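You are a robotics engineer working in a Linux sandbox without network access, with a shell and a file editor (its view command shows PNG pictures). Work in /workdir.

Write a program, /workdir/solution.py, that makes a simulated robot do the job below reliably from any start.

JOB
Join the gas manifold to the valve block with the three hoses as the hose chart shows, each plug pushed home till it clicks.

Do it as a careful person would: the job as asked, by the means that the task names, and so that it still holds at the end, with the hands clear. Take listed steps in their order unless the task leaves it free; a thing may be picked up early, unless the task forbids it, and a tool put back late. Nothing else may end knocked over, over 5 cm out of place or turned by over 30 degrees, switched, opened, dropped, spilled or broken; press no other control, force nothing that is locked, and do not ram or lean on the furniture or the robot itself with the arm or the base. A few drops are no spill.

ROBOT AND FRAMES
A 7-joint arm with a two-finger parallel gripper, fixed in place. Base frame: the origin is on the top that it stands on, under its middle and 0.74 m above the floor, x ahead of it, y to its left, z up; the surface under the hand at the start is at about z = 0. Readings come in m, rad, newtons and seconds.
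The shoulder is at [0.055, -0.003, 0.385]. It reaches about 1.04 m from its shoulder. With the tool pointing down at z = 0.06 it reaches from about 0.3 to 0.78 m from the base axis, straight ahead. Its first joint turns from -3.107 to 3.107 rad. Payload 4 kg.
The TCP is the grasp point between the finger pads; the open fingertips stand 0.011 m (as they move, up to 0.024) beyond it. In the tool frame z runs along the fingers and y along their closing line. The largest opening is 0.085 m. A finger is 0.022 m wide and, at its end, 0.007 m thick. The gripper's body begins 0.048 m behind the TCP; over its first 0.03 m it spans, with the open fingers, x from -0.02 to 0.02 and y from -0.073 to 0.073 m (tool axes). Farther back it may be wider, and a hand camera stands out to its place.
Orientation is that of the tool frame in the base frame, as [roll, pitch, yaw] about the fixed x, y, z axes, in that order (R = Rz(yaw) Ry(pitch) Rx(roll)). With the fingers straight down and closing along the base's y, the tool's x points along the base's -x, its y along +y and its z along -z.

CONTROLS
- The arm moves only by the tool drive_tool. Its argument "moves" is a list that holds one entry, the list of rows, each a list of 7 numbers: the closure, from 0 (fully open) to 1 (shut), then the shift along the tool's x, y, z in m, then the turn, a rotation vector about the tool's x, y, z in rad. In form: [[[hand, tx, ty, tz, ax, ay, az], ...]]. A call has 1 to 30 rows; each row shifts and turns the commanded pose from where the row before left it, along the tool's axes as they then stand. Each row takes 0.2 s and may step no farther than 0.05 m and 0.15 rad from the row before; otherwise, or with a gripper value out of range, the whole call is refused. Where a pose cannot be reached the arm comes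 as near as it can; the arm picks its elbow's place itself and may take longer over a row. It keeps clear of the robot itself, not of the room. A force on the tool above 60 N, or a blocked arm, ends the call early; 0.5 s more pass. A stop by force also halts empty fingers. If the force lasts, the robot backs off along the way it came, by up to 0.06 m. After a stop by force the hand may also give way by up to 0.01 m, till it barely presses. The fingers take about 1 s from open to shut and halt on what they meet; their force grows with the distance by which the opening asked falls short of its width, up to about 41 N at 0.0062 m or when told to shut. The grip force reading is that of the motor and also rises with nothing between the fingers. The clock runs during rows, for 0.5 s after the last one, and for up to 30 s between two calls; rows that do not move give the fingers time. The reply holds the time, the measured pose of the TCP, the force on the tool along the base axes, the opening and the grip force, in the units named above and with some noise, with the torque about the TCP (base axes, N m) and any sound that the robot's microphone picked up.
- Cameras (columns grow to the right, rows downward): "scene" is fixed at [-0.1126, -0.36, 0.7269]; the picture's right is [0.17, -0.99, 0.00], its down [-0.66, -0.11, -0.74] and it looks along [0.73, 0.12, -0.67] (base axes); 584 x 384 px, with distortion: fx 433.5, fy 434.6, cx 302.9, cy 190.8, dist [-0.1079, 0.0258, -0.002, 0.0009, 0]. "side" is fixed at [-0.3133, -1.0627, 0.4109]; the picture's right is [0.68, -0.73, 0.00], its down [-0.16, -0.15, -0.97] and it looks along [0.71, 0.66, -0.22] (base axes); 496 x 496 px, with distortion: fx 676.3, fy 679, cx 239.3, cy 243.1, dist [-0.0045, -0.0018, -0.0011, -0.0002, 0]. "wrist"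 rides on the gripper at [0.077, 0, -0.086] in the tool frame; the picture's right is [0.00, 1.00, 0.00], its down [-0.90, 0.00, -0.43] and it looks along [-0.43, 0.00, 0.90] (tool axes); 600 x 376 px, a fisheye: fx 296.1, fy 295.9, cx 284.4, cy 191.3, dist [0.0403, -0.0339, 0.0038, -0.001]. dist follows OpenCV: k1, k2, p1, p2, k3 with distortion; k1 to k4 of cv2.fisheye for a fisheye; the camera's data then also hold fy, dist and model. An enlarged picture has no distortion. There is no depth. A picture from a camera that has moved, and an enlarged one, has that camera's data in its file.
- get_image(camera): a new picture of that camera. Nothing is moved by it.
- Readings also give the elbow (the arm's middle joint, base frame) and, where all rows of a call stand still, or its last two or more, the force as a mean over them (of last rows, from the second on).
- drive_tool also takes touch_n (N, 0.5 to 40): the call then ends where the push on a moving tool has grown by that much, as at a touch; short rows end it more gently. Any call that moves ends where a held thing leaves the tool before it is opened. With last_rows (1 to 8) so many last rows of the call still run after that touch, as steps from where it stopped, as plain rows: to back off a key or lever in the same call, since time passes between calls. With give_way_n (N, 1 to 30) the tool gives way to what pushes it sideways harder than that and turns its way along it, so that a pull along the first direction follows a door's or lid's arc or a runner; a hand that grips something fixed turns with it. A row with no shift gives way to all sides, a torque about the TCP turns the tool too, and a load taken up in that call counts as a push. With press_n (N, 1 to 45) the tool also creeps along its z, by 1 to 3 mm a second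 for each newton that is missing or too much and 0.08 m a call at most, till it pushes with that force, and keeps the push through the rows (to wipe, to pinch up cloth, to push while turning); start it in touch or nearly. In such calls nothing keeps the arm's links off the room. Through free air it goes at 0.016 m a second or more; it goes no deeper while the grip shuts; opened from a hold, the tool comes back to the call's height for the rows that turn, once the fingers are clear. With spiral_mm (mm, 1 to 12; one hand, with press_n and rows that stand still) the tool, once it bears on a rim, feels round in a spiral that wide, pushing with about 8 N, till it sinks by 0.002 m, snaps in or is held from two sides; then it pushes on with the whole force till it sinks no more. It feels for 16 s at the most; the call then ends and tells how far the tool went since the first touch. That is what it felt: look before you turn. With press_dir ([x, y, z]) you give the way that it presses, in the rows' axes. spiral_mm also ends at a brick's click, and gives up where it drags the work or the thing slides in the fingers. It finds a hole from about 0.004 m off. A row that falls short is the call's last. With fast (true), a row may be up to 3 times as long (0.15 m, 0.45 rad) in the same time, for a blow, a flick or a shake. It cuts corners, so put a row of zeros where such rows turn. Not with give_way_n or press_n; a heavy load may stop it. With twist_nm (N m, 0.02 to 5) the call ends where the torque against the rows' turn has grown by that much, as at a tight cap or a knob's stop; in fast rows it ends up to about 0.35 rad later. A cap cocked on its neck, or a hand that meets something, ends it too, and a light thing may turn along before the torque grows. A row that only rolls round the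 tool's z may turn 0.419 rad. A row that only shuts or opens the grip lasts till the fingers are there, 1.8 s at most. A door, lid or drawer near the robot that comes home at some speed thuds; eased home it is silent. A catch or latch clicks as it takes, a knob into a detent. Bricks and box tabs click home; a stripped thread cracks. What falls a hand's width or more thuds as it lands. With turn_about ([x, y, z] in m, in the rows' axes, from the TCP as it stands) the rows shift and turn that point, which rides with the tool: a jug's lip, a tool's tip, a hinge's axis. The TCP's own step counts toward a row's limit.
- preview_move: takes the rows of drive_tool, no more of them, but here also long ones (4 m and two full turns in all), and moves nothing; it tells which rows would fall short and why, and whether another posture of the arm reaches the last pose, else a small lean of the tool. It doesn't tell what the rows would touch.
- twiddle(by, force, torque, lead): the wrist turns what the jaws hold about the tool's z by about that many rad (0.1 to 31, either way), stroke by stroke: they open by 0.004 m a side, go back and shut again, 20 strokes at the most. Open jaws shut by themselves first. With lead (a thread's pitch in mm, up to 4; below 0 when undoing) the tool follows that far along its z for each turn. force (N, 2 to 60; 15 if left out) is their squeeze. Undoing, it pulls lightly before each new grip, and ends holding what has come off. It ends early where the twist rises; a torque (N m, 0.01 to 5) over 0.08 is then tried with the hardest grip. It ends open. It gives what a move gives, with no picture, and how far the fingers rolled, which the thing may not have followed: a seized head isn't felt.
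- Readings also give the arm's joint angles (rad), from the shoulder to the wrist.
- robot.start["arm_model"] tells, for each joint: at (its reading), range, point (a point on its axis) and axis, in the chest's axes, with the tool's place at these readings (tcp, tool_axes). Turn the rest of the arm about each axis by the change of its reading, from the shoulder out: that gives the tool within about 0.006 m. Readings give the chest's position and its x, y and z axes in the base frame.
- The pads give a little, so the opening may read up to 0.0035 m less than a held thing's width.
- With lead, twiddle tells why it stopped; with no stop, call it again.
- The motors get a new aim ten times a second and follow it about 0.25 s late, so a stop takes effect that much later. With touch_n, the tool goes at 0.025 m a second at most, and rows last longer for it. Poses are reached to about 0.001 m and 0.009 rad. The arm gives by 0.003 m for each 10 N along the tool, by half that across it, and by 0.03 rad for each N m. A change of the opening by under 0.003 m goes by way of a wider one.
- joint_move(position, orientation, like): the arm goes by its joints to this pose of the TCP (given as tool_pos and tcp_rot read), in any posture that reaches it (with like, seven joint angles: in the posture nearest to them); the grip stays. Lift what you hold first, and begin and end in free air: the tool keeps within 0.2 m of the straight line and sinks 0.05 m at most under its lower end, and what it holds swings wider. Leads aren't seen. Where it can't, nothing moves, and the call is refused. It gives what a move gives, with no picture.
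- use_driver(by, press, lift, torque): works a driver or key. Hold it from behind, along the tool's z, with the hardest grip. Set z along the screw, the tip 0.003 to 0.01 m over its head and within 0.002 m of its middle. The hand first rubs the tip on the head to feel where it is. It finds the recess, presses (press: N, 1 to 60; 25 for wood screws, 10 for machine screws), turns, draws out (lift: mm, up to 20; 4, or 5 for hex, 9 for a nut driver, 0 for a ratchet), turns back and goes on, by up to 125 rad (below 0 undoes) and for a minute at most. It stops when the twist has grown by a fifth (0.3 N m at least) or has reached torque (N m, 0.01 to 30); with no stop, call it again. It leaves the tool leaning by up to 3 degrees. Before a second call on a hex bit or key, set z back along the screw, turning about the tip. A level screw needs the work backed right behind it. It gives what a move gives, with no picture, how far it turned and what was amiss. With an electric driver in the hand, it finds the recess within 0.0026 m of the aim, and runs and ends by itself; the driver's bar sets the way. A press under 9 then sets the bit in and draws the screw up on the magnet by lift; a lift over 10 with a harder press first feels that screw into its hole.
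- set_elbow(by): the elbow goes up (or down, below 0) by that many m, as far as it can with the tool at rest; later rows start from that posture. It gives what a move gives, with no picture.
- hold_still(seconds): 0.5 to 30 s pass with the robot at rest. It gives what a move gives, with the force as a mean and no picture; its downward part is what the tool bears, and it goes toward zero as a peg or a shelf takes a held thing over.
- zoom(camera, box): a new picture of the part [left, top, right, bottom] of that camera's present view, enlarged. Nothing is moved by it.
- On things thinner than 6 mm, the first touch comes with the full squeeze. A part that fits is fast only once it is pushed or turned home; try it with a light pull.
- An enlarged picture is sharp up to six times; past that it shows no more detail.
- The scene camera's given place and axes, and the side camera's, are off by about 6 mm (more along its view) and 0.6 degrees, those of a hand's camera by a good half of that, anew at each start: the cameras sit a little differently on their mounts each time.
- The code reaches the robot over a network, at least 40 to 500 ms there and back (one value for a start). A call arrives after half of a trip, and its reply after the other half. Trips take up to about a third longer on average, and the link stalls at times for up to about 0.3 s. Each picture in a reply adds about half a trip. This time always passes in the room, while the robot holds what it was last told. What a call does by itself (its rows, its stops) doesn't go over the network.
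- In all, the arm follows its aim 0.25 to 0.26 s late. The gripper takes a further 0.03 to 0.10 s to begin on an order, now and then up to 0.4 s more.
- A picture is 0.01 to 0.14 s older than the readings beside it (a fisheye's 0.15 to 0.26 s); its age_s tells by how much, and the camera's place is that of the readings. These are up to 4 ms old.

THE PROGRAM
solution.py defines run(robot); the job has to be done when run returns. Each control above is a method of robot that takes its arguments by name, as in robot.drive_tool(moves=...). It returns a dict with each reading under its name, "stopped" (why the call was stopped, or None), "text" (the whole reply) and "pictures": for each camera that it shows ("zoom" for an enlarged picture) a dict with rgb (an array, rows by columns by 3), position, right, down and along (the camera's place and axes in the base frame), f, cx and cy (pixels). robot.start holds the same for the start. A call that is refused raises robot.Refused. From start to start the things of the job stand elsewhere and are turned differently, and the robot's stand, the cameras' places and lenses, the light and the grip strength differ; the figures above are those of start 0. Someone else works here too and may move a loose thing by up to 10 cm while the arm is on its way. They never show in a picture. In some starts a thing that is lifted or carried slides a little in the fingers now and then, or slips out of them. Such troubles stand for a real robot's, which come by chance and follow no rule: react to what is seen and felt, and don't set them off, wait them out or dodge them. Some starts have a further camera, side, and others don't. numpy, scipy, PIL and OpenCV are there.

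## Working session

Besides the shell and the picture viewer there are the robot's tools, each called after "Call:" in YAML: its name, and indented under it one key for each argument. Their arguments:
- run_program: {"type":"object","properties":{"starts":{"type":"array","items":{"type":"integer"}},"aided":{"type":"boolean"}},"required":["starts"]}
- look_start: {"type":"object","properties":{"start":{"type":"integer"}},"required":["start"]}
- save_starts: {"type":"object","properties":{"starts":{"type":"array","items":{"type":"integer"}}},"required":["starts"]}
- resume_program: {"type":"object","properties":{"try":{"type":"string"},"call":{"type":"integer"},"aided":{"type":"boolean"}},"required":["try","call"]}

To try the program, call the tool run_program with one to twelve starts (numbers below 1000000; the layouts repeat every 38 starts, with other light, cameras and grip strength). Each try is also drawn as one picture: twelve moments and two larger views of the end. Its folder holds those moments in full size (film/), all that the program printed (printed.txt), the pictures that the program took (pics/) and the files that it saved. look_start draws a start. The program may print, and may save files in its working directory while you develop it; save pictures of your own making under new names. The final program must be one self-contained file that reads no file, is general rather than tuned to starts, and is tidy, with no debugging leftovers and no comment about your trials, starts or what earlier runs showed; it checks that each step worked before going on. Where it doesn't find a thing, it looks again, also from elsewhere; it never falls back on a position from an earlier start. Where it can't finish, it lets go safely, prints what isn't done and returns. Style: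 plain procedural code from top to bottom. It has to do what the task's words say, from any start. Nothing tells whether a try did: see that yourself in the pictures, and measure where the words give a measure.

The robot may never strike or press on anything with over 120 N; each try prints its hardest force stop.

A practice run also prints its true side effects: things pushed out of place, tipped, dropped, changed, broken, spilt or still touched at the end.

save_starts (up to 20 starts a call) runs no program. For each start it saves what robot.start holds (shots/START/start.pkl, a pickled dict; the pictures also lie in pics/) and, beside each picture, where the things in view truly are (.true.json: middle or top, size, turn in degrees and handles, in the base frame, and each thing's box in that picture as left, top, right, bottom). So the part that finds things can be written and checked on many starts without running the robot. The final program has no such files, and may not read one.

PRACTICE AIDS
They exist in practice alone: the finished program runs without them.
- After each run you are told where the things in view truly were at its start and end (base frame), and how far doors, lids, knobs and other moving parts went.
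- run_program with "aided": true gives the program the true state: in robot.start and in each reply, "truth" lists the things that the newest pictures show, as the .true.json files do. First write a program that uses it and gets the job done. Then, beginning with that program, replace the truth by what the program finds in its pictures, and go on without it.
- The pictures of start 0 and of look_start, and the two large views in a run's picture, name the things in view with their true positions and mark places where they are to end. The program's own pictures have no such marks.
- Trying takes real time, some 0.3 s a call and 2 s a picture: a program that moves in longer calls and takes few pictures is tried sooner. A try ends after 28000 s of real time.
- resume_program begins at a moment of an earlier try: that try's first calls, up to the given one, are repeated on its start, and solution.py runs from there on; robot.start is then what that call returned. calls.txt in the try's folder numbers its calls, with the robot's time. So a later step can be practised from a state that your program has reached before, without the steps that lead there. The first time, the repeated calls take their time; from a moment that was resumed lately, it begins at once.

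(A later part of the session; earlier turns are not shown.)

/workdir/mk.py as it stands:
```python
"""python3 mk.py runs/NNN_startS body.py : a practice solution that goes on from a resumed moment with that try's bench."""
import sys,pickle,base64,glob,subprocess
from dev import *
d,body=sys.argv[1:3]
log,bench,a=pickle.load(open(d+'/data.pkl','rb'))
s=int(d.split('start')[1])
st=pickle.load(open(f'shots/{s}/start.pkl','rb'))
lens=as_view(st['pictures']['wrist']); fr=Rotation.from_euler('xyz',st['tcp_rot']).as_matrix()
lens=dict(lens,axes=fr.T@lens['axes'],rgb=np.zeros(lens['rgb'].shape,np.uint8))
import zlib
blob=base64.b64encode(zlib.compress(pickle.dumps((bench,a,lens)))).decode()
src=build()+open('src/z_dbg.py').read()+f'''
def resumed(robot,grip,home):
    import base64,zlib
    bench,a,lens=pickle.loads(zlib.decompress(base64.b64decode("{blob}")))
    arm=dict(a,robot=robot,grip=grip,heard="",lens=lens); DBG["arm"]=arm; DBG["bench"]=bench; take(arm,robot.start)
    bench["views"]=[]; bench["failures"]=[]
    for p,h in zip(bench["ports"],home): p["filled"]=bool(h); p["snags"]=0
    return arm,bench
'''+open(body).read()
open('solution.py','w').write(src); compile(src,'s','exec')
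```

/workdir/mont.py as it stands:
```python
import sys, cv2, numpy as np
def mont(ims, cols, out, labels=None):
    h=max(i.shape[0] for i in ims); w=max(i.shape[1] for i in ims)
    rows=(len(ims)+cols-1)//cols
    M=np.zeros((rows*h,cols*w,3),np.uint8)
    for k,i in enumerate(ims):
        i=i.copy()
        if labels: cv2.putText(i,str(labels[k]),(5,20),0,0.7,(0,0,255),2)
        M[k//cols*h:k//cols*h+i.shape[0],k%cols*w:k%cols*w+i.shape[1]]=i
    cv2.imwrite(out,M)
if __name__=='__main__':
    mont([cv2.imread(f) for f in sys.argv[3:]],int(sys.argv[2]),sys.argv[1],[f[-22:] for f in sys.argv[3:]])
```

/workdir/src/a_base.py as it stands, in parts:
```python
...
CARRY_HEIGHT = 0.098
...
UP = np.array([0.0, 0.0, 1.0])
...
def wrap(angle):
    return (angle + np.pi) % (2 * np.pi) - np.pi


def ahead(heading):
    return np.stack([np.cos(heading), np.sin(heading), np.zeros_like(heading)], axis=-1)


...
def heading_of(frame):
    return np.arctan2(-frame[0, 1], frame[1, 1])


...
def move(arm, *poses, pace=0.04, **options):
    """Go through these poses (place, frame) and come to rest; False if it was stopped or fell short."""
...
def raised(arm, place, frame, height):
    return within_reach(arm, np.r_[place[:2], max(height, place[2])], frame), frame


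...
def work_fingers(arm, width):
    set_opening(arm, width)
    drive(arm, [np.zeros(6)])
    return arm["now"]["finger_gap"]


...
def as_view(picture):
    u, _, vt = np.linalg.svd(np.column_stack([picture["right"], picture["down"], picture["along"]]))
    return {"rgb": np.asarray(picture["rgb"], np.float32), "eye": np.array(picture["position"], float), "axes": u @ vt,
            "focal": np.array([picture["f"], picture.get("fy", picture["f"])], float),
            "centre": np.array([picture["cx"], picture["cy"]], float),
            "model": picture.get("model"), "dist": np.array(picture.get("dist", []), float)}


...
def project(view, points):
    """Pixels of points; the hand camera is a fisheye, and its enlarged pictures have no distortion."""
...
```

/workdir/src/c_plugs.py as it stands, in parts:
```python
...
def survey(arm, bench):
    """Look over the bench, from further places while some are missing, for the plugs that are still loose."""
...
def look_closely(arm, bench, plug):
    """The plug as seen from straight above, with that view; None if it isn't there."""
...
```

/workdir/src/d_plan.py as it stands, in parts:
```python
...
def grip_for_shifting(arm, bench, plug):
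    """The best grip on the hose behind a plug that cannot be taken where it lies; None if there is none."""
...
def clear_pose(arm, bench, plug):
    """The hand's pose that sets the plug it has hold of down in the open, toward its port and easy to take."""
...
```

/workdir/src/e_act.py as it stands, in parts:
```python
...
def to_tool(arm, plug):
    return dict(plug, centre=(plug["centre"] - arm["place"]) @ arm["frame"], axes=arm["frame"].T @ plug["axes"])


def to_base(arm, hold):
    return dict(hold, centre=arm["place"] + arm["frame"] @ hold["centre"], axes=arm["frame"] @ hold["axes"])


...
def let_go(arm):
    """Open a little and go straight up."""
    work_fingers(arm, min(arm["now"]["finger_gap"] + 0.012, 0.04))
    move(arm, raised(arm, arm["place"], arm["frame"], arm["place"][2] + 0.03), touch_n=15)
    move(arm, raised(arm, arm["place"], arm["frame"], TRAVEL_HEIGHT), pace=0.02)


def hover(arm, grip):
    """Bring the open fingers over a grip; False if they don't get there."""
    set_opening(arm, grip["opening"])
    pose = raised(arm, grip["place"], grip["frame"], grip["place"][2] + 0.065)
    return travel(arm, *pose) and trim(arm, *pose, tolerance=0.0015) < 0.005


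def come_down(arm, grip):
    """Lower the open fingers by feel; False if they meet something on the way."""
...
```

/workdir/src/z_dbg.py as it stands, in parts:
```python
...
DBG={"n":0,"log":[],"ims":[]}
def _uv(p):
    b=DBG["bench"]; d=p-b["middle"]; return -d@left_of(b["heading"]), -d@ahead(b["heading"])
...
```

Call:
run_program:
  starts: [1,3,5,7,6,8,9,11,12,14,15,16]

```text
start 1: the program ran to its end; ended at 377 s after 227 calls; force stops 0; side effects: none; picture: runs/018_start1/film.png
truly, at the start (base frame, m): blue hose middle [0.721, -0.338, 0.004]; blue plug middle [0.689, -0.197, 0.009], turned -7.0 degrees; blue plug middle [0.788, -0.21, 0.009], turned -7.0 degrees; black hose middle [0.256, -0.313, 0.004]; black plug middle [0.282, -0.171, 0.009], turned -31.0 degrees; black plug middle [0.368, -0.222, 0.009], turned -31.0 degrees; yellow hose middle [0.506, -0.313, 0.004]; yellow plug middle [0.514, -0.169, 0.009], turned -23.0 degrees; yellow plug middle [0.606, -0.209, 0.009], turned -23.0 degrees; hose chart middle [0.504, 0.09, 0.161], turned -3.0 degrees
truly, at the end (base frame, m): blue hose middle [0.53, -0.259, 0.03]; blue plug middle [0.385, -0.141, 0.045], turned 1.0 degrees; blue plug middle [0.674, -0.142, 0.045], turned -1.0 degrees; black hose middle [0.528, -0.271, 0.023]; black plug middle [0.44, -0.142, 0.045], turned 0.0 degrees; black plug middle [0.62, -0.142, 0.045], turned -2.0 degrees; yellow hose middle [0.612, -0.266, 0.023]; yellow plug middle [0.495, -0.141, 0.045], turned 0.0 degrees; yellow plug middle [0.73, -0.142, 0.045], turned -1.0 degrees; hose chart middle [0.504, 0.09, 0.161], turned -3.0 degrees
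All six plugs are home.
takes 6 failed 0 shifts 0 pushes 6 surveys 6 contorted 0 port looks 6

start 3: the program ran to its end; ended at 496 s after 300 calls; force stops 0; side effects: none; picture: runs/018_start3/film.png
truly, at the start (base frame, m): blue hose middle [0.774, 0.423, 0.004]; blue plug middle [0.634, 0.39, 0.009], turned 83.0 degrees; blue plug middle [0.646, 0.489, 0.009], turned 83.0 degrees; black hose middle [0.396, -0.027, 0.004]; black plug middle [0.302, 0.082, 0.009], turned 21.0 degrees; black plug middle [0.396, 0.117, 0.009], turned 21.0 degrees; yellow hose middle [0.591, 0.178, 0.004]; yellow plug middle [0.447, 0.182, 0.009], turned 68.0 degrees; yellow plug middle [0.484, 0.274, 0.009], turned 69.0 degrees; hose chart middle [0.322, 0.433, 0.161], turned 47.0 degrees
truly, at the end (base frame, m): blue hose middle [0.521, 0.158, 0.023]; blue plug middle [0.337, 0.137, 0.045], turned 46.0 degrees; blue plug middle [0.542, 0.342, 0.045], turned 44.0 degrees; black hose middle [0.531, 0.148, 0.024]; black plug middle [0.375, 0.176, 0.045], turned 45.0 degrees; black plug middle [0.503, 0.303, 0.045], turned 44.0 degrees; yellow hose middle [0.586, 0.21, 0.023]; yellow plug middle [0.415, 0.215, 0.045], turned 46.0 degrees; yellow plug middle [0.58, 0.381, 0.045], turned 44.0 degrees; hose chart middle [0.322, 0.433, 0.161], turned 47.0 degrees
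All six plugs are home.
takes 6 failed 0 shifts 1 pushes 6 surveys 7 contorted 0 port looks 6

start 5: the program ran to its end; ended at 423 s after 243 calls; force stops 0; side effects: none; picture: runs/018_start5/film.png
truly, at the start (base frame, m): blue hose middle [0.809, -0.105, 0.004]; blue plug middle [0.769, 0.033, 0.009], turned -4.0 degrees; blue plug middle [0.868, 0.026, 0.009], turned -4.0 degrees; black hose middle [0.448, -0.129, 0.004]; black plug middle [0.406, 0.009, 0.009], turned -4.0 degrees; black plug middle [0.506, 0.003, 0.009], turned -3.0 degrees; yellow hose middle [0.609, -0.18, 0.004]; yellow plug middle [0.576, -0.039, 0.009], turned -7.0 degrees; yellow plug middle [0.675, -0.051, 0.009], turned -7.0 degrees
truly, at the end (base frame, m): blue hose middle [0.579, -0.059, 0.031]; blue plug middle [0.435, 0.059, 0.045], turned 1.0 degrees; blue plug middle [0.725, 0.058, 0.045], turned -1.0 degrees; black hose middle [0.577, -0.072, 0.024]; black plug middle [0.49, 0.058, 0.045], turned 1.0 degrees; black plug middle [0.67, 0.058, 0.045], turned -1.0 degrees; yellow hose middle [0.565, -0.105, 0.013]; yellow plug middle [0.545, 0.059, 0.045], turned 0.0 degrees; yellow plug middle [0.692, -0.033, 0.009], turned -33.0 degrees; hose chart middle [0.562, 0.305, 0.161], turned -2.0 degrees
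Not done: yellow hose to SHIELD.
takes 5 failed 0 shifts 0 pushes 5 surveys 8 contorted 0 port looks 18

start 7: the program ran to its end; ended at 355 s after 207 calls; force stops 0; side effects: none; picture: runs/018_start7/film.png
truly, at the start (base frame, m): blue hose middle [0.667, 0.346, 0.004]; blue plug middle [0.578, 0.46, 0.009], turned 18.0 degrees; blue plug middle [0.673, 0.49, 0.009], turned 18.0 degrees; black hose middle [0.453, 0.097, 0.004]; black plug middle [0.323, 0.16, 0.009], turned 44.0 degrees; black plug middle [0.395, 0.229, 0.009], turned 44.0 degrees; yellow hose middle [0.634, 0.26, 0.006]; yellow plug middle [0.493, 0.303, 0.009], turned 55.0 degrees; yellow plug middle [0.559, 0.382, 0.009], turned 51.0 degrees
truly, at the end (base frame, m): blue hose middle [0.522, 0.299, 0.026]; blue plug middle [0.337, 0.279, 0.045], turned 46.0 degrees; blue plug middle [0.541, 0.483, 0.045], turned 44.0 degrees; black hose middle [0.529, 0.287, 0.025]; black plug middle [0.376, 0.317, 0.045], turned 45.0 degrees; black plug middle [0.503, 0.444, 0.045], turned 43.0 degrees; yellow hose middle [0.586, 0.352, 0.023]; yellow plug middle [0.415, 0.356, 0.045], turned 45.0 degrees; yellow plug middle [0.58, 0.522, 0.045], turned 44.0 degrees; hose chart middle [0.332, 0.613, 0.161], turned 48.0 degrees
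All six plugs are home.
takes 6 failed 0 shifts 0 pushes 6 surveys 6 contorted 0 port looks 6

start 6: the program ran to its end; ended at 382 s after 224 calls; force stops 0; side effects: none; picture: runs/018_start6/film.png
truly, at the start (base frame, m): blue hose middle [0.29, -0.76, 0.004]; blue plug middle [0.369, -0.639, 0.009], turned -53.0 degrees; blue plug middle [0.429, -0.719, 0.009], turned -53.0 degrees; black hose middle [0.041, -0.298, 0.004]; black plug middle [0.158, -0.214, 0.009], turned -75.0 degrees; black plug middle [0.184, -0.311, 0.009], turned -75.0 degrees; yellow hose middle [0.147, -0.482, 0.004]; yellow plug middle [0.261, -0.394, 0.009], turned -73.0 degrees; yellow plug middle [0.291, -0.49, 0.009], turned -73.0 degrees; hose chart middle [0.535, -0.252, 0.161], turned -41.0 degrees
truly, at the end (base frame, m): blue hose middle [0.262, -0.486, 0.03]; blue plug middle [0.243, -0.301, 0.045], turned -45.0 degrees; blue plug middle [0.448, -0.506, 0.045], turned -46.0 degrees; black hose middle [0.254, -0.496, 0.023]; black plug middle [0.282, -0.341, 0.045], turned -44.0 degrees; black plug middle [0.409, -0.468, 0.045], turned -45.0 degrees; yellow hose middle [0.315, -0.549, 0.023]; yellow plug middle [0.321, -0.379, 0.045], turned -45.0 degrees; yellow plug middle [0.487, -0.545, 0.045], turned -46.0 degrees; hose chart middle [0.535, -0.252, 0.161], turned -41.0 degrees
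All six plugs are home.
takes 6 failed 0 shifts 0 pushes 6 surveys 6 contorted 0 port looks 6

start 8: the program ran to its end; ended at 491 s after 272 calls; force stops 0; side effects: none; picture: runs/018_start8/film.png
truly, at the start (base frame, m): blue hose middle [0.566, 0.593, 0.004]; blue plug middle [0.422, 0.604, 0.009], turned 65.0 degrees; blue plug middle [0.464, 0.695, 0.009], turned 65.0 degrees; black hose middle [0.108, 0.232, 0.004]; black plug middle [0.012, 0.34, 0.009], turned 21.0 degrees; black plug middle [0.105, 0.376, 0.009], turned 21.0 degrees; yellow hose middle [0.316, 0.361, 0.004]; yellow plug middle [0.217, 0.466, 0.009], turned 23.0 degrees; yellow plug middle [0.309, 0.505, 0.009], turned 23.0 degrees; hose chart middle [0.13, 0.751, 0.161], turned 49.0 degrees
truly, at the end (base frame, m): blue hose middle [0.309, 0.441, 0.023]; blue plug middle [0.125, 0.42, 0.045], turned 45.0 degrees; blue plug middle [0.329, 0.625, 0.045], turned 44.0 degrees; black hose middle [0.32, 0.432, 0.024]; black plug middle [0.163, 0.459, 0.045], turned 45.0 degrees; black plug middle [0.291, 0.586, 0.045], turned 45.0 degrees; yellow hose middle [0.373, 0.493, 0.023]; yellow plug middle [0.202, 0.498, 0.045], turned 45.0 degrees; yellow plug middle [0.368, 0.664, 0.045], turned 44.0 degrees; hose chart middle [0.13, 0.751, 0.161], turned 49.0 degrees
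All six plugs are home.
takes 6 failed 0 shifts 0 pushes 6 surveys 6 contorted 11 port looks 6

start 9: the program ran to its end; ended at 494 s after 299 calls; force stops 0; side effects: none; picture: runs/018_start9/film.png
truly, at the start (base frame, m): blue hose middle [0.795, 0.338, 0.004]; blue plug middle [0.66, 0.388, 0.009], turned 50.0 degrees; blue plug middle [0.725, 0.464, 0.009], turned 50.0 degrees; black hose middle [0.523, 0.163, 0.004]; black plug middle [0.38, 0.179, 0.009], turned 63.0 degrees; black plug middle [0.424, 0.268, 0.009], turned 63.0 degrees; yellow hose middle [0.649, 0.225, 0.004]; yellow plug middle [0.507, 0.249, 0.009], turned 60.0 degrees; yellow plug middle [0.557, 0.336, 0.009], turned 60.0 degrees; hose chart middle [0.209, 0.501, 0.161], turned 45.0 degrees
truly, at the end (base frame, m): blue hose middle [0.526, 0.306, 0.023]; blue plug middle [0.337, 0.279, 0.045], turned 46.0 degrees; blue plug middle [0.542, 0.483, 0.045], turned 45.0 degrees; black hose middle [0.53, 0.288, 0.024]; black plug middle [0.376, 0.317, 0.045], turned 46.0 degrees; black plug middle [0.503, 0.444, 0.045], turned 44.0 degrees; yellow hose middle [0.564, 0.34, 0.024]; yellow plug middle [0.415, 0.356, 0.045], turned 46.0 degrees; yellow plug middle [0.58, 0.522, 0.045], turned 43.0 degrees; hose chart middle [0.209, 0.501, 0.161], turned 45.0 degrees
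All six plugs are home.
takes 6 failed 0 shifts 3 pushes 6 surveys 9 contorted 0 port looks 6

start 11: the program ran to its end; ended at 524 s after 268 calls; force stops 0; side effects: none; picture: runs/018_start11/film.png
truly, at the start (base frame, m): blue hose middle [0.757, -0.052, 0.004]; blue plug middle [0.703, 0.082, 0.009], turned 2.0 degrees; blue plug middle [0.803, 0.085, 0.009], turned 2.0 degrees; black hose middle [0.342, -0.069, 0.004]; black plug middle [0.374, 0.071, 0.009], turned -33.0 degrees; black plug middle [0.459, 0.018, 0.009], turned -32.0 degrees; yellow hose middle [0.415, -0.185, 0.005]; yellow plug middle [0.389, -0.039, 0.009], turned -6.0 degrees; yellow plug middle [0.497, -0.066, 0.009], turned -14.0 degrees
truly, at the end (base frame, m): blue hose middle [0.546, -0.006, 0.031]; blue plug middle [0.385, 0.109, 0.045], turned 1.0 degrees; blue plug middle [0.675, 0.108, 0.045], turned 1.0 degrees; black hose middle [0.517, -0.02, 0.022]; black plug middle [0.44, 0.109, 0.045], turned 0.0 degrees; black plug middle [0.62, 0.108, 0.044], turned -2.0 degrees; yellow hose middle [0.591, -0.011, 0.026]; yellow plug middle [0.495, 0.109, 0.045], turned 0.0 degrees; yellow plug middle [0.729, 0.108, 0.045], turned -2.0 degrees; hose chart middle [0.442, 0.357, 0.161], turned 0.0 degrees
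All six plugs are home.
takes 8 failed 2 shifts 2 pushes 6 surveys 10 contorted 0 port looks 6

start 12: the program ran to its end; ended at 359 s after 190 calls; force stops 0; side effects: none; picture: runs/018_start12/film.png
truly, at the start (base frame, m): blue hose middle [0.252, -0.667, 0.004]; blue plug middle [0.352, -0.562, 0.009], turned -64.0 degrees; blue plug middle [0.396, -0.652, 0.009], turned -64.0 degrees; black hose middle [0.042, -0.415, 0.004]; black plug middle [0.041, -0.271, 0.009], turned -20.0 degrees; black plug middle [0.135, -0.304, 0.009], turned -20.0 degrees; yellow hose middle [0.112, -0.626, 0.004]; yellow plug middle [0.132, -0.483, 0.009], turned -28.0 degrees; yellow plug middle [0.22, -0.53, 0.009], turned -28.0 degrees
truly, at the end (base frame, m): blue hose middle [0.192, -0.487, 0.03]; blue plug middle [0.173, -0.302, 0.045], turned -44.0 degrees; blue plug middle [0.377, -0.506, 0.045], turned -46.0 degrees; black hose middle [0.181, -0.494, 0.023]; black plug middle [0.211, -0.34, 0.045], turned -46.0 degrees; black plug middle [0.338, -0.468, 0.045], turned -46.0 degrees; yellow hose middle [0.245, -0.55, 0.023]; yellow plug middle [0.25, -0.379, 0.045], turned -45.0 degrees; yellow plug middle [0.416, -0.545, 0.045], turned -46.0 degrees; hose chart middle [0.438, -0.242, 0.161], turned -40.0 degrees
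All six plugs are home.
takes 6 failed 0 shifts 0 pushes 6 surveys 6 contorted 0 port looks 6

start 14: the program ran to its end; ended at 384 s after 198 calls; force stops 0; side effects: none; picture: runs/018_start14/film.png
truly, at the start (base frame, m): blue hose middle [0.808, -0.023, 0.004]; blue plug middle [0.713, 0.086, 0.009], turned 21.0 degrees; blue plug middle [0.806, 0.122, 0.009], turned 21.0 degrees; black hose middle [0.446, -0.018, 0.004]; black plug middle [0.37, 0.105, 0.009], turned 11.0 degrees; black plug middle [0.468, 0.124, 0.009], turned 11.0 degrees; yellow hose middle [0.603, 0.009, 0.004]; yellow plug middle [0.559, 0.147, 0.009], turned -2.0 degrees; yellow plug middle [0.659, 0.143, 0.009], turned -2.0 degrees
truly, at the end (base frame, m): blue hose middle [0.53, 0.092, 0.03]; blue plug middle [0.385, 0.209, 0.045], turned 0.0 degrees; blue plug middle [0.675, 0.209, 0.045], turned 0.0 degrees; black hose middle [0.53, 0.079, 0.023]; black plug middle [0.44, 0.209, 0.045], turned 0.0 degrees; black plug middle [0.62, 0.209, 0.045], turned -1.0 degrees; yellow hose middle [0.61, 0.085, 0.023]; yellow plug middle [0.495, 0.209, 0.045], turned 0.0 degrees; yellow plug middle [0.73, 0.209, 0.045], turned 0.0 degrees; hose chart middle [0.496, 0.436, 0.161], turned 2.0 degrees
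All six plugs are home.
takes 6 failed 0 shifts 0 pushes 6 surveys 6 contorted 0 port looks 6

start 15: the program ran to its end; ended at 426 s after 252 calls; force stops 0; side effects: none; picture: runs/018_start15/film.png
truly, at the start (base frame, m): blue hose middle [0.698, -0.463, 0.003]; blue plug middle [0.595, -0.362, 0.009], turned 26.0 degrees; blue plug middle [0.686, -0.32, 0.009], turned 25.0 degrees; black hose middle [0.482, -0.315, 0.004]; black plug middle [0.383, -0.21, 0.009], turned 23.0 degrees; black plug middle [0.475, -0.171, 0.009], turned 23.0 degrees; yellow hose middle [0.585, -0.329, 0.006]; yellow plug middle [0.578, -0.183, 0.009], turned -24.0 degrees; yellow plug middle [0.669, -0.224, 0.009], turned -24.0 degrees
truly, at the end (base frame, m): blue hose middle [0.531, -0.259, 0.031]; blue plug middle [0.385, -0.141, 0.045], turned 1.0 degrees; blue plug middle [0.675, -0.141, 0.045], turned -1.0 degrees; black hose middle [0.529, -0.271, 0.023]; black plug middle [0.44, -0.141, 0.045], turned 0.0 degrees; black plug middle [0.62, -0.142, 0.045], turned -1.0 degrees; yellow hose middle [0.618, -0.263, 0.024]; yellow plug middle [0.495, -0.141, 0.045], turned 1.0 degrees; yellow plug middle [0.729, -0.141, 0.045], turned -2.0 degrees; hose chart middle [0.544, 0.092, 0.161], turned -1.0 degrees
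All six plugs are home.
takes 6 failed 0 shifts 2 pushes 6 surveys 8 contorted 0 port looks 6

start 16: the program ran to its end; ended at 683 s after 334 calls; force stops 0; side effects: none; picture: runs/018_start16/film.png
truly, at the start (base frame, m): blue hose middle [0.724, -0.041, 0.004]; blue plug middle [0.701, 0.101, 0.009], turned -11.0 degrees; blue plug middle [0.799, 0.082, 0.009], turned -11.0 degrees; black hose middle [0.311, 0.028, 0.004]; black plug middle [0.345, 0.168, 0.009], turned -34.0 degrees; black plug middle [0.428, 0.113, 0.009], turned -34.0 degrees; yellow hose middle [0.57, -0.042, 0.004]; yellow plug middle [0.54, 0.099, 0.009], turned -8.0 degrees; yellow plug middle [0.639, 0.085, 0.009], turned -8.0 degrees
truly, at the end (base frame, m): blue hose middle [0.466, 0.058, 0.021]; blue plug middle [0.385, 0.209, 0.045], turned -1.0 degrees; blue plug middle [0.609, 0.147, 0.048], turned -49.0 degrees; black hose middle [0.532, 0.079, 0.022]; black plug middle [0.441, 0.209, 0.045], turned 1.0 degrees; black plug middle [0.62, 0.209, 0.044], turned -1.0 degrees; yellow hose middle [0.611, 0.085, 0.022]; yellow plug middle [0.495, 0.209, 0.045], turned 0.0 degrees; yellow plug middle [0.73, 0.209, 0.045], turned -1.0 degrees; hose chart middle [0.53, 0.428, 0.161], turned 4.0 degrees
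Not done: blue hose to PLASMA.
takes 5 failed 0 shifts 3 pushes 5 surveys 11 contorted 0 port looks 24
```

```bash
cd /workdir; python3 summ.py 018; echo; sed -n '/survey 6/,$p' runs/018_start5/log.txt | grep -v ' port ' | cut -c1-170; echo; sed -n '/survey 6/,$p' runs/018_start16/log.txt | grep -v ' port ' | cut -c1-170; grep contorted runs/018_start8/log.txt
```

```text
018_start1 yel>AIR(-0.04,0.04,-24) yel>SHI(0.05,0.07,-17) bla>PRE(-0.19,0.10,-31) bla>NIT(-0.20,0.07,44) blu>OXY(0.13,0.07,-8) blu>PLA(0.09,0.07,-21)
018_start3 yel>AIR(-0.06,0.06,23) yel>SHI(0.03,0.02,15) bla>PRE(-0.15,0.07,-24) bla>NIT(-0.19,0.05,37) SHIFT@329:blu(0.22,0.04,38) blu>OXY(-0.01,0.07,25) blu>PLA(0.14,0.06,-50)
018_start5 yel>AIR(-0.03,0.11,-7) bla>PRE(-0.10,0.07,-4) bla>NIT(-0.20,0.06,35) blu>OXY(0.16,0.04,-4) blu>PLA(0.12,0.11,-46) out-2.3/0.18 out-3.3/0.17 out-1.7/0.17
018_start6 yel>AIR(-0.10,0.07,-28) yel>SHI(0.04,0.07,-16) bla>PRE(-0.21,0.06,-30) bla>NIT(-0.20,0.06,42) blu>OXY(0.15,0.16,-8) blu>PLA(0.16,0.17,-61)
018_start7 yel>AIR(-0.04,0.11,10) yel>SHI(0.07,0.08,-21) bla>PRE(-0.17,0.09,-1) bla>NIT(-0.21,0.10,51) blu>OXY(0.13,0.06,-27) blu>PLA(0.08,0.07,-17)
018_start8 cont@43 cont@52 yel>AIR(-0.07,0.05,-22) cont@128 cont@137 blu>OXY(0.17,0.09,20) cont@210 yel>SHI(0.04,0.07,-24) cont@261 cont@277 blu>PLA(0.10,0.11,-52) cont@330 cont@347 cont@355 bla>PRE(-0.22,0.03,-23) cont@412 bla>NIT(-0.20,0.07,43)
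018_start9 yel>SHI(0.02,0.13,15) bla>PRE(-0.12,0.08,18) yel>AIR(-0.07,0.15,57) bla>NIT(-0.20,0.11,55) SHIFT@264:blu(0.13,0.17,4) blu>OXY(0.00,0.08,12) COURSE49 SHIFT@367:blu(0.06,0.21,-73) touch@378 NOHOSE COURSE48 SHIFT@401:blu(0.05,0.21,-71) touch@411 NOHOSE blu>PLA(0.17,0.16,-63)
018_start11 yel>SHI(-0.06,0.19,-14) yel>AIR(-0.17,0.16,74) bla>PRE(-0.10,0.10,-33) bla>NIT(-0.18,0.05,35) blu>OXY(0.15,0.04,1) touch@261 FAILED@261[False 0.0321] blu>OXY(0.15,0.04,1) touch@287 FAILED@287[False 0.0319] SHIFT@308:blu(0.25,0.04,1) blu>PLA(0.21,0.08,-7) SHIFT@405:blu(0.15,0.05,-25) touch@434 blu>OXY(-0.01,0.07,19)
018_start12 yel>AIR(-0.07,0.17,17) yel>SHI(0.07,0.09,-24) bla>PRE(-0.20,0.04,25) bla>NIT(-0.22,0.10,53) NOCLICK1.7: touch@229 blu>OXY(0.14,0.07,-19) blu>PLA(0.10,0.07,-24)
018_start14 bla>PRE(-0.09,0.10,11) bla>NIT(-0.18,0.11,49) yel>AIR(0.00,0.08,-2) blu>OXY(0.16,0.14,21) yel>SHI(0.10,0.07,-36) blu>PLA(0.16,0.17,-78)
018_start15 bla>PRE(-0.08,0.04,23) bla>NIT(-0.18,0.06,37) yel>AIR(0.03,0.06,-27) yel>SHI(0.12,0.09,-28) SHIFT@221:blu(0.11,0.17,3) blu>OXY(-0.19,0.07,18) SHIFT@315:blu(0.13,0.20,-74) blu>PLA(0.06,0.17,-53)
018_start16 yel>AIR(-0.02,0.12,-8) bla>PRE(-0.13,0.11,-33) bla>NIT(-0.20,0.05,36) blu>OXY(0.14,0.12,-11) yel>SHI(0.09,0.13,-42) SHIFT@317:blu(0.12,0.15,-61) COURSE41 SHIFT@386:blu(-0.02,0.18,-38) touch@404 touch@414 SHIFT@438:blu(-0.16,0.05,27) out1.1/0.60 touch@513 out-5.0/0.18 out-2.4/0.18 out-2.4/0.18 out-2.4/0.18

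291 survey 6 (2 views) yel(0.08 0.11) l1.00 c3.0
295 close yellow uv(0.084 0.104) h-34 fit 0.50 #21
337 survey 7 (2 views) yel(0.08 0.11) l1.00 c3.0
340 close yellow uv(0.084 0.104) h-34 fit 0.53 #28
383 survey 8 (2 views) yel(0.08 0.11) l1.00 c3.0
386 close yellow uv(0.084 0.104) h-34 fit 0.52 #35

312 survey 6 (2 views) blu(0.12 0.15) l0.50 c3.0
317 close blue uv(0.120 0.152) h-61 fit 0.53 #21
317 shift cost 0.19 blue uv(0.120 0.152) h-61 fit 0.53 #22
378 survey 7 (6 views) 
382 course 41 #23
386 shift cost 0.50 blue uv(-0.017 0.176) h-38 fit 0.00 #24
   404 *  | stopped in row 3: the force on the tool changed by as much as was aske | f3 
   414 *  | stopped in row 8: the force on the tool changed by as much as was aske | f3 
434 survey 8 (2 views) blu(-0.16 0.04) l0.51 c3.0
438 close blue uv(-0.163 0.046) h27 fit 0.55 #25
438 shift cost 0.15 blue uv(-0.163 0.046) h27 fit 0.55 #26
481 survey 9 (2 views) blu(0.04 0.07) l1.00 c3.0
486 close blue uv(0.050 0.075) h143 fit 0.45 #27
   513 *  | stopped in row 2: the force on the tool changed by as much as was aske | f1 
588 survey 10 (2 views) blu(0.04 0.07) l1.00 c3.0
593 close blue uv(0.050 0.075) h143 fit 0.47 #40
638 survey 11 (2 views) blu(0.04 0.07) l0.99 c3.0
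642 close blue uv(0.050 0.074) h143 fit 0.45 #47
43 contorted [2.567, 0.668, 1.173, 1.845, -0.394, 1.23, -2.042] twist -2.49
52 contorted [1.534, 0.857, 1.136, 1.48, -0.496, 1.194, -1.208] twist -1.56
128 contorted [2.576, 0.679, 1.194, 1.847, -0.401, 1.236, -2.019] twist -2.47
137 contorted [1.532, 0.855, 1.131, 1.485, -0.494, 1.182, -1.208] twist -1.56
210 contorted [2.576, 0.679, 1.197, 1.841, -0.41, 1.246, -2.025] twist -2.49
261 contorted [2.049, 0.742, 1.178, 1.726, -0.414, 1.178, -1.576] twist -1.96
277 contorted [2.578, 0.675, 1.192, 1.836, -0.4, 1.248, -2.03] twist -2.49
330 contorted [2.047, 0.735, 1.171, 1.74, -0.408, 1.161, -1.578] twist -1.96
347 contorted [2.578, 0.677, 1.192, 1.843, -0.407, 1.241, -2.032] twist -2.49
355 contorted [2.164, 1.012, 1.044, 1.669, -0.689, 1.211, -2.1] twist -2.69
412 contorted [1.353, 1.175, 1.052, 0.524, -0.639, 1.705, -1.655] twist -1.81
```

```bash
cd /workdir; python3 mont.py v/a.png 2 runs/018_start5/s05.jpg runs/018_start5/s06.jpg runs/018_start16/s06.jpg runs/018_start16/s07.jpg runs/018_start16/s08.jpg runs/018_start16/s09.jpg
```

```text
(no output)
```

View /workdir/v/a.png

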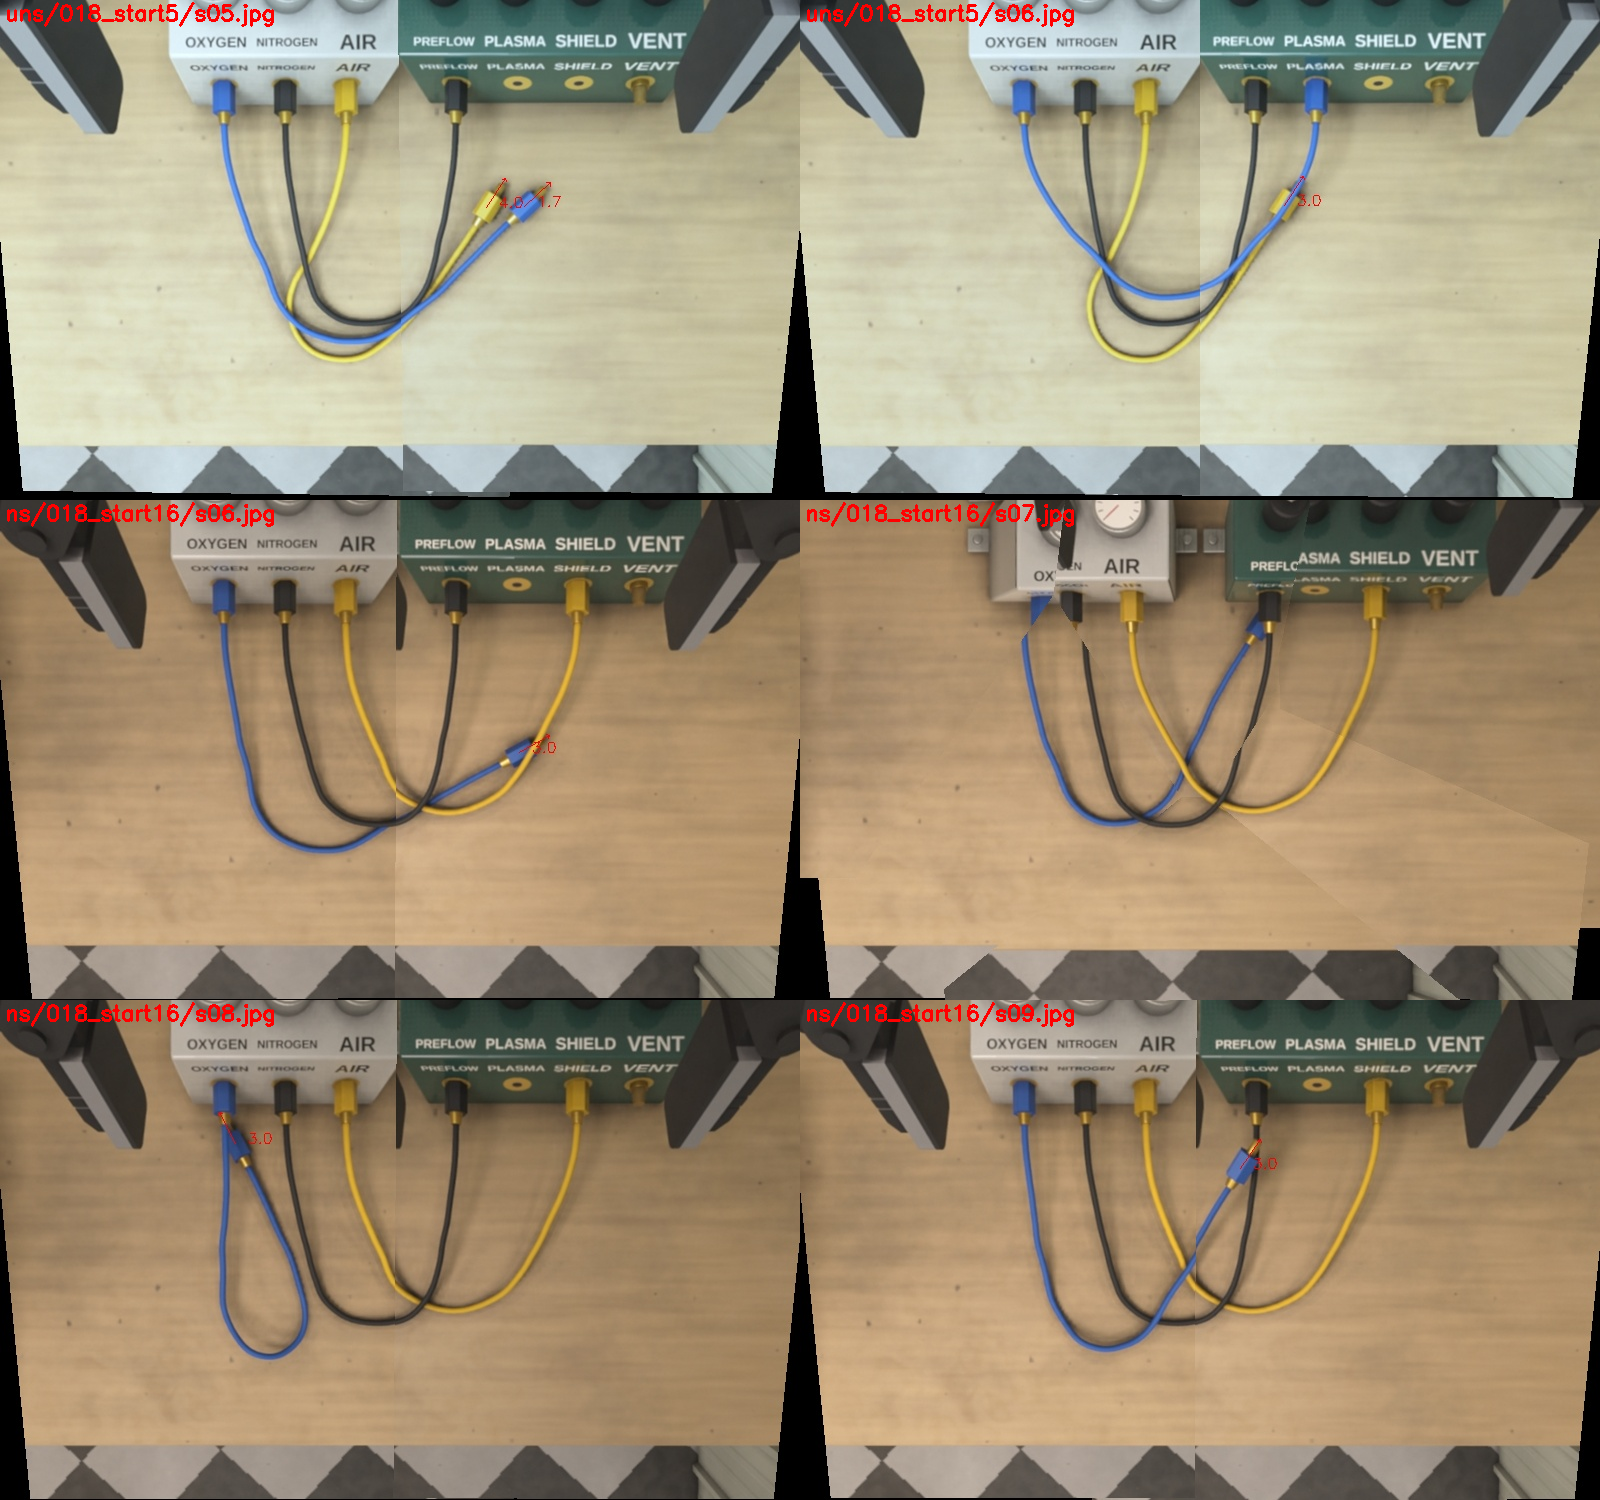

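```bash
cd /workdir; awk '$2>300 && $2<320' runs/018_start16/calls.txt | paste - - - -; cat > v/b1.py <<'E'
def snap(arm,tag):
    ims=[]
    for cam in ("wrist","scene"):
        im=np.ascontiguousarray(np.uint8(arm["robot"].get_image(camera=cam)["pictures"][cam]["rgb"])[:,:,::-1]) if cam=="wrist" else np.ascontiguousarray(np.uint8(arm["robot"].zoom(camera=cam,box=BOX)["pictures"]["zoom"]["rgb"])[:,:,::-1])
        ims.append(cv2.resize(im,(600,376)))
    DBG["k"]=DBG.get("k",0)+1
    im=np.vstack(ims); cv2.putText(im,tag+" uv %.3f %.3f z %.3f h%.0f"%(*_uv(arm["place"]),arm["place"][2],np.degrees(wrap(heading_of(arm["frame"])-DBG["bench"]["heading"]))),(5,50),0,0.7,(0,0,255),2)
    cv2.imwrite("e%02d.jpg"%DBG["k"],im)
BOX=[130,80,370,230]
def run(robot):
    global BOX
    arm,bench=resumed(robot,0.5,[1,1,1,1,0,1])
    sc=as_view(robot.get_image(camera="scene")["pictures"]["scene"]); c=project(sc,bench["middle"]-0.1*ahead(bench["heading"])+0.03*UP)
    BOX=[int(c[0]-104),int(c[1]-65),int(c[0]+104),int(c[1]+65)]
    plugs=survey(arm,bench); plug=look_closely(arm,bench,plugs[0]); plug["port"]=bench["ports"][4]
    grip=grip_for_shifting(arm,bench,plug); print(_uv(grip["spot"]),_uv(plug["centre"]))
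    hover(arm,grip); come_down(arm,grip); print(work_fingers(arm,0.002)); snap(arm,"gripped")
    hold=to_tool(arm,plug); back=grip["spot"]-plug["centre"]
    move(arm,(arm["place"]+0.04*back/np.linalg.norm(back)+0.015*UP,arm["frame"]),touch_n=6); snap(arm,"drawn")
    plug=to_base(arm,hold); place,frame=clear_pose(arm,bench,plug); print("aim",_uv(place+frame@hold["centre"]))
    nose = frame @ arm["frame"].T @ plug["axes"][:, 0] * [1, 1, 0]
    move(arm,raised(arm,arm["place"],arm["frame"],CARRY_HEIGHT),touch_n=6); snap(arm,"lifted")
    move(arm,raised(arm,place+0.015*nose,frame,CARRY_HEIGHT),touch_n=6); snap(arm,"carried")
    move(arm,(place+0.015*nose+0.02*UP,frame),touch_n=6); snap(arm,"low")
    move(arm,(place,frame),touch_n=6); snap(arm,"down")
    work_fingers(arm,0.018); snap(arm,"open")
    let_go(arm); snap(arm,"up")
E
python3 mk.py runs/018_start16 v/b1.py
```

```text
144 301.0 s drive_tool	145 303.3 s drive_tool	146 305.2 s drive_tool	147 307.1 s drive_tool
148 308.2 s drive_tool	149 308.5 s zoom	150 311.4 s drive_tool	151 312.5 s drive_tool
152 312.9 s zoom	153 316.2 s drive_tool	154 317.4 s drive_tool	155 317.7 s zoom
```

Call:
resume_program:
  try: "018_start16"
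  call: 146

```text
start 16: the program ran to its end; ended at 363 s after 40 calls; force stops 0; side effects: none; picture: runs/019_start16/film.png
truly, at the start (base frame, m): blue hose middle [0.724, -0.041, 0.004]; blue plug middle [0.701, 0.101, 0.009], turned -11.0 degrees; blue plug middle [0.799, 0.082, 0.009], turned -11.0 degrees; black hose middle [0.311, 0.028, 0.004]; black plug middle [0.345, 0.168, 0.009], turned -34.0 degrees; black plug middle [0.428, 0.113, 0.009], turned -34.0 degrees; yellow hose middle [0.57, -0.042, 0.004]; yellow plug middle [0.54, 0.099, 0.009], turned -8.0 degrees; yellow plug middle [0.639, 0.085, 0.009], turned -8.0 degrees
truly, at the end (base frame, m): blue hose middle [0.507, 0.066, 0.014]; blue plug middle [0.385, 0.209, 0.045], turned 0.0 degrees; blue plug middle [0.695, 0.139, 0.009], turned -49.0 degrees; black hose middle [0.529, 0.078, 0.026]; black plug middle [0.44, 0.209, 0.045], turned 1.0 degrees; black plug middle [0.62, 0.209, 0.045], turned -1.0 degrees; yellow hose middle [0.612, 0.084, 0.024]; yellow plug middle [0.495, 0.209, 0.045], turned 0.0 degrees; yellow plug middle [0.73, 0.209, 0.045], turned -1.0 degrees; hose chart middle [0.53, 0.428, 0.161], turned 4.0 degrees
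(np.float64(0.08363566981563726), np.float64(0.17123097352231112)) (np.float64(0.11982152810627716), np.float64(0.1519611804968008))
0.0051
aim (np.float64(0.11999999999999975), np.float64(0.07000000000000005))
```

```bash
cd /workdir/runs/019_start16; python3 ../../mont.py ../../v/a.png 4 e0*.jpg; tail -14 replies.txt | cut -c1-150
```

```text
322.2 p[0.64, 0.049, 0.088] f[0.0, -1.0, 1.0] g0.0216 j[0.31, 1.03, 0.44, 1.33, -0.49, 0.89, -2.42] |  | None
325.0 p[0.64, 0.05, 0.046] f[0.0, 0.0, 0.0] g0.0216 j[0.3, 1.1, 0.42, 1.34, -0.52, 0.81, -2.39] |  | None
326.9 p[0.641, 0.05, 0.024] f[-0.0, -1.0, 1.0] g0.0216 j[0.29, 1.14, 0.41, 1.33, -0.54, 0.78, -2.38] |  | None
328.2 p[0.64, 0.049, 0.024] f[-0.0, 0.0, -0.0] g0.0216 j[0.29, 1.14, 0.4, 1.33, -0.54, 0.78, -2.38] |  | None
329.8 p[0.64, 0.049, 0.024] f[2.0, 1.0, 3.0] g0.0051 j[0.29, 1.14, 0.4, 1.34, -0.54, 0.78, -2.38] |  | None
333.6 p[0.604, 0.03, 0.036] f[-1.0, 0.0, 0.0] g0.0051 j[0.27, 1.06, 0.39, 1.5, -0.54, 0.7, -2.31] |  | None
338.1 p[0.605, 0.03, 0.097] f[-0.0, 0.0, -1.0] g0.0051 j[0.3, 0.95, 0.44, 1.5, -0.5, 0.8, -2.34] |  | None
344.8 p[0.667, 0.126, 0.098] f[-0.0, 1.0, -1.0] g0.0051 j[0.33, 1.06, 0.29, 1.16, -0.31, 0.96, -1.9] |  | None
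349.1 p[0.669, 0.126, 0.044] f[-0.0, 1.0, -0.0] g0.0051 j[0.33, 1.15, 0.28, 1.14, -0.34, 0.88, -1.89] |  | None
352.1 p[0.663, 0.111, 0.025] f[-1.0, -1.0, -1.0] g0.0051 j[0.31, 1.17, 0.27, 1.18, -0.34, 0.83, -1.86] |  | None
354.4 p[0.664, 0.111, 0.025] f[0.0, -0.0, 0.0] g0.0182 j[0.31, 1.17, 0.27, 1.18, -0.34, 0.83, -1.86] |  | None
356.8 p[0.664, 0.111, 0.025] f[0.0, -0.0, -1.0] g0.0303 j[0.31, 1.17, 0.27, 1.18, -0.34, 0.83, -1.86] |  | None
359.1 p[0.664, 0.111, 0.055] f[0.0, 0.0, 0.0] g0.0303 j[0.31, 1.12, 0.28, 1.19, -0.33, 0.87, -1.87] |  | None
361.3 p[0.664, 0.11, 0.155] f[-0.0, 1.0, -0.0] g0.0303 j[0.33, 0.96, 0.32, 1.17, -0.3, 1.04, -1.88] |  | None
```

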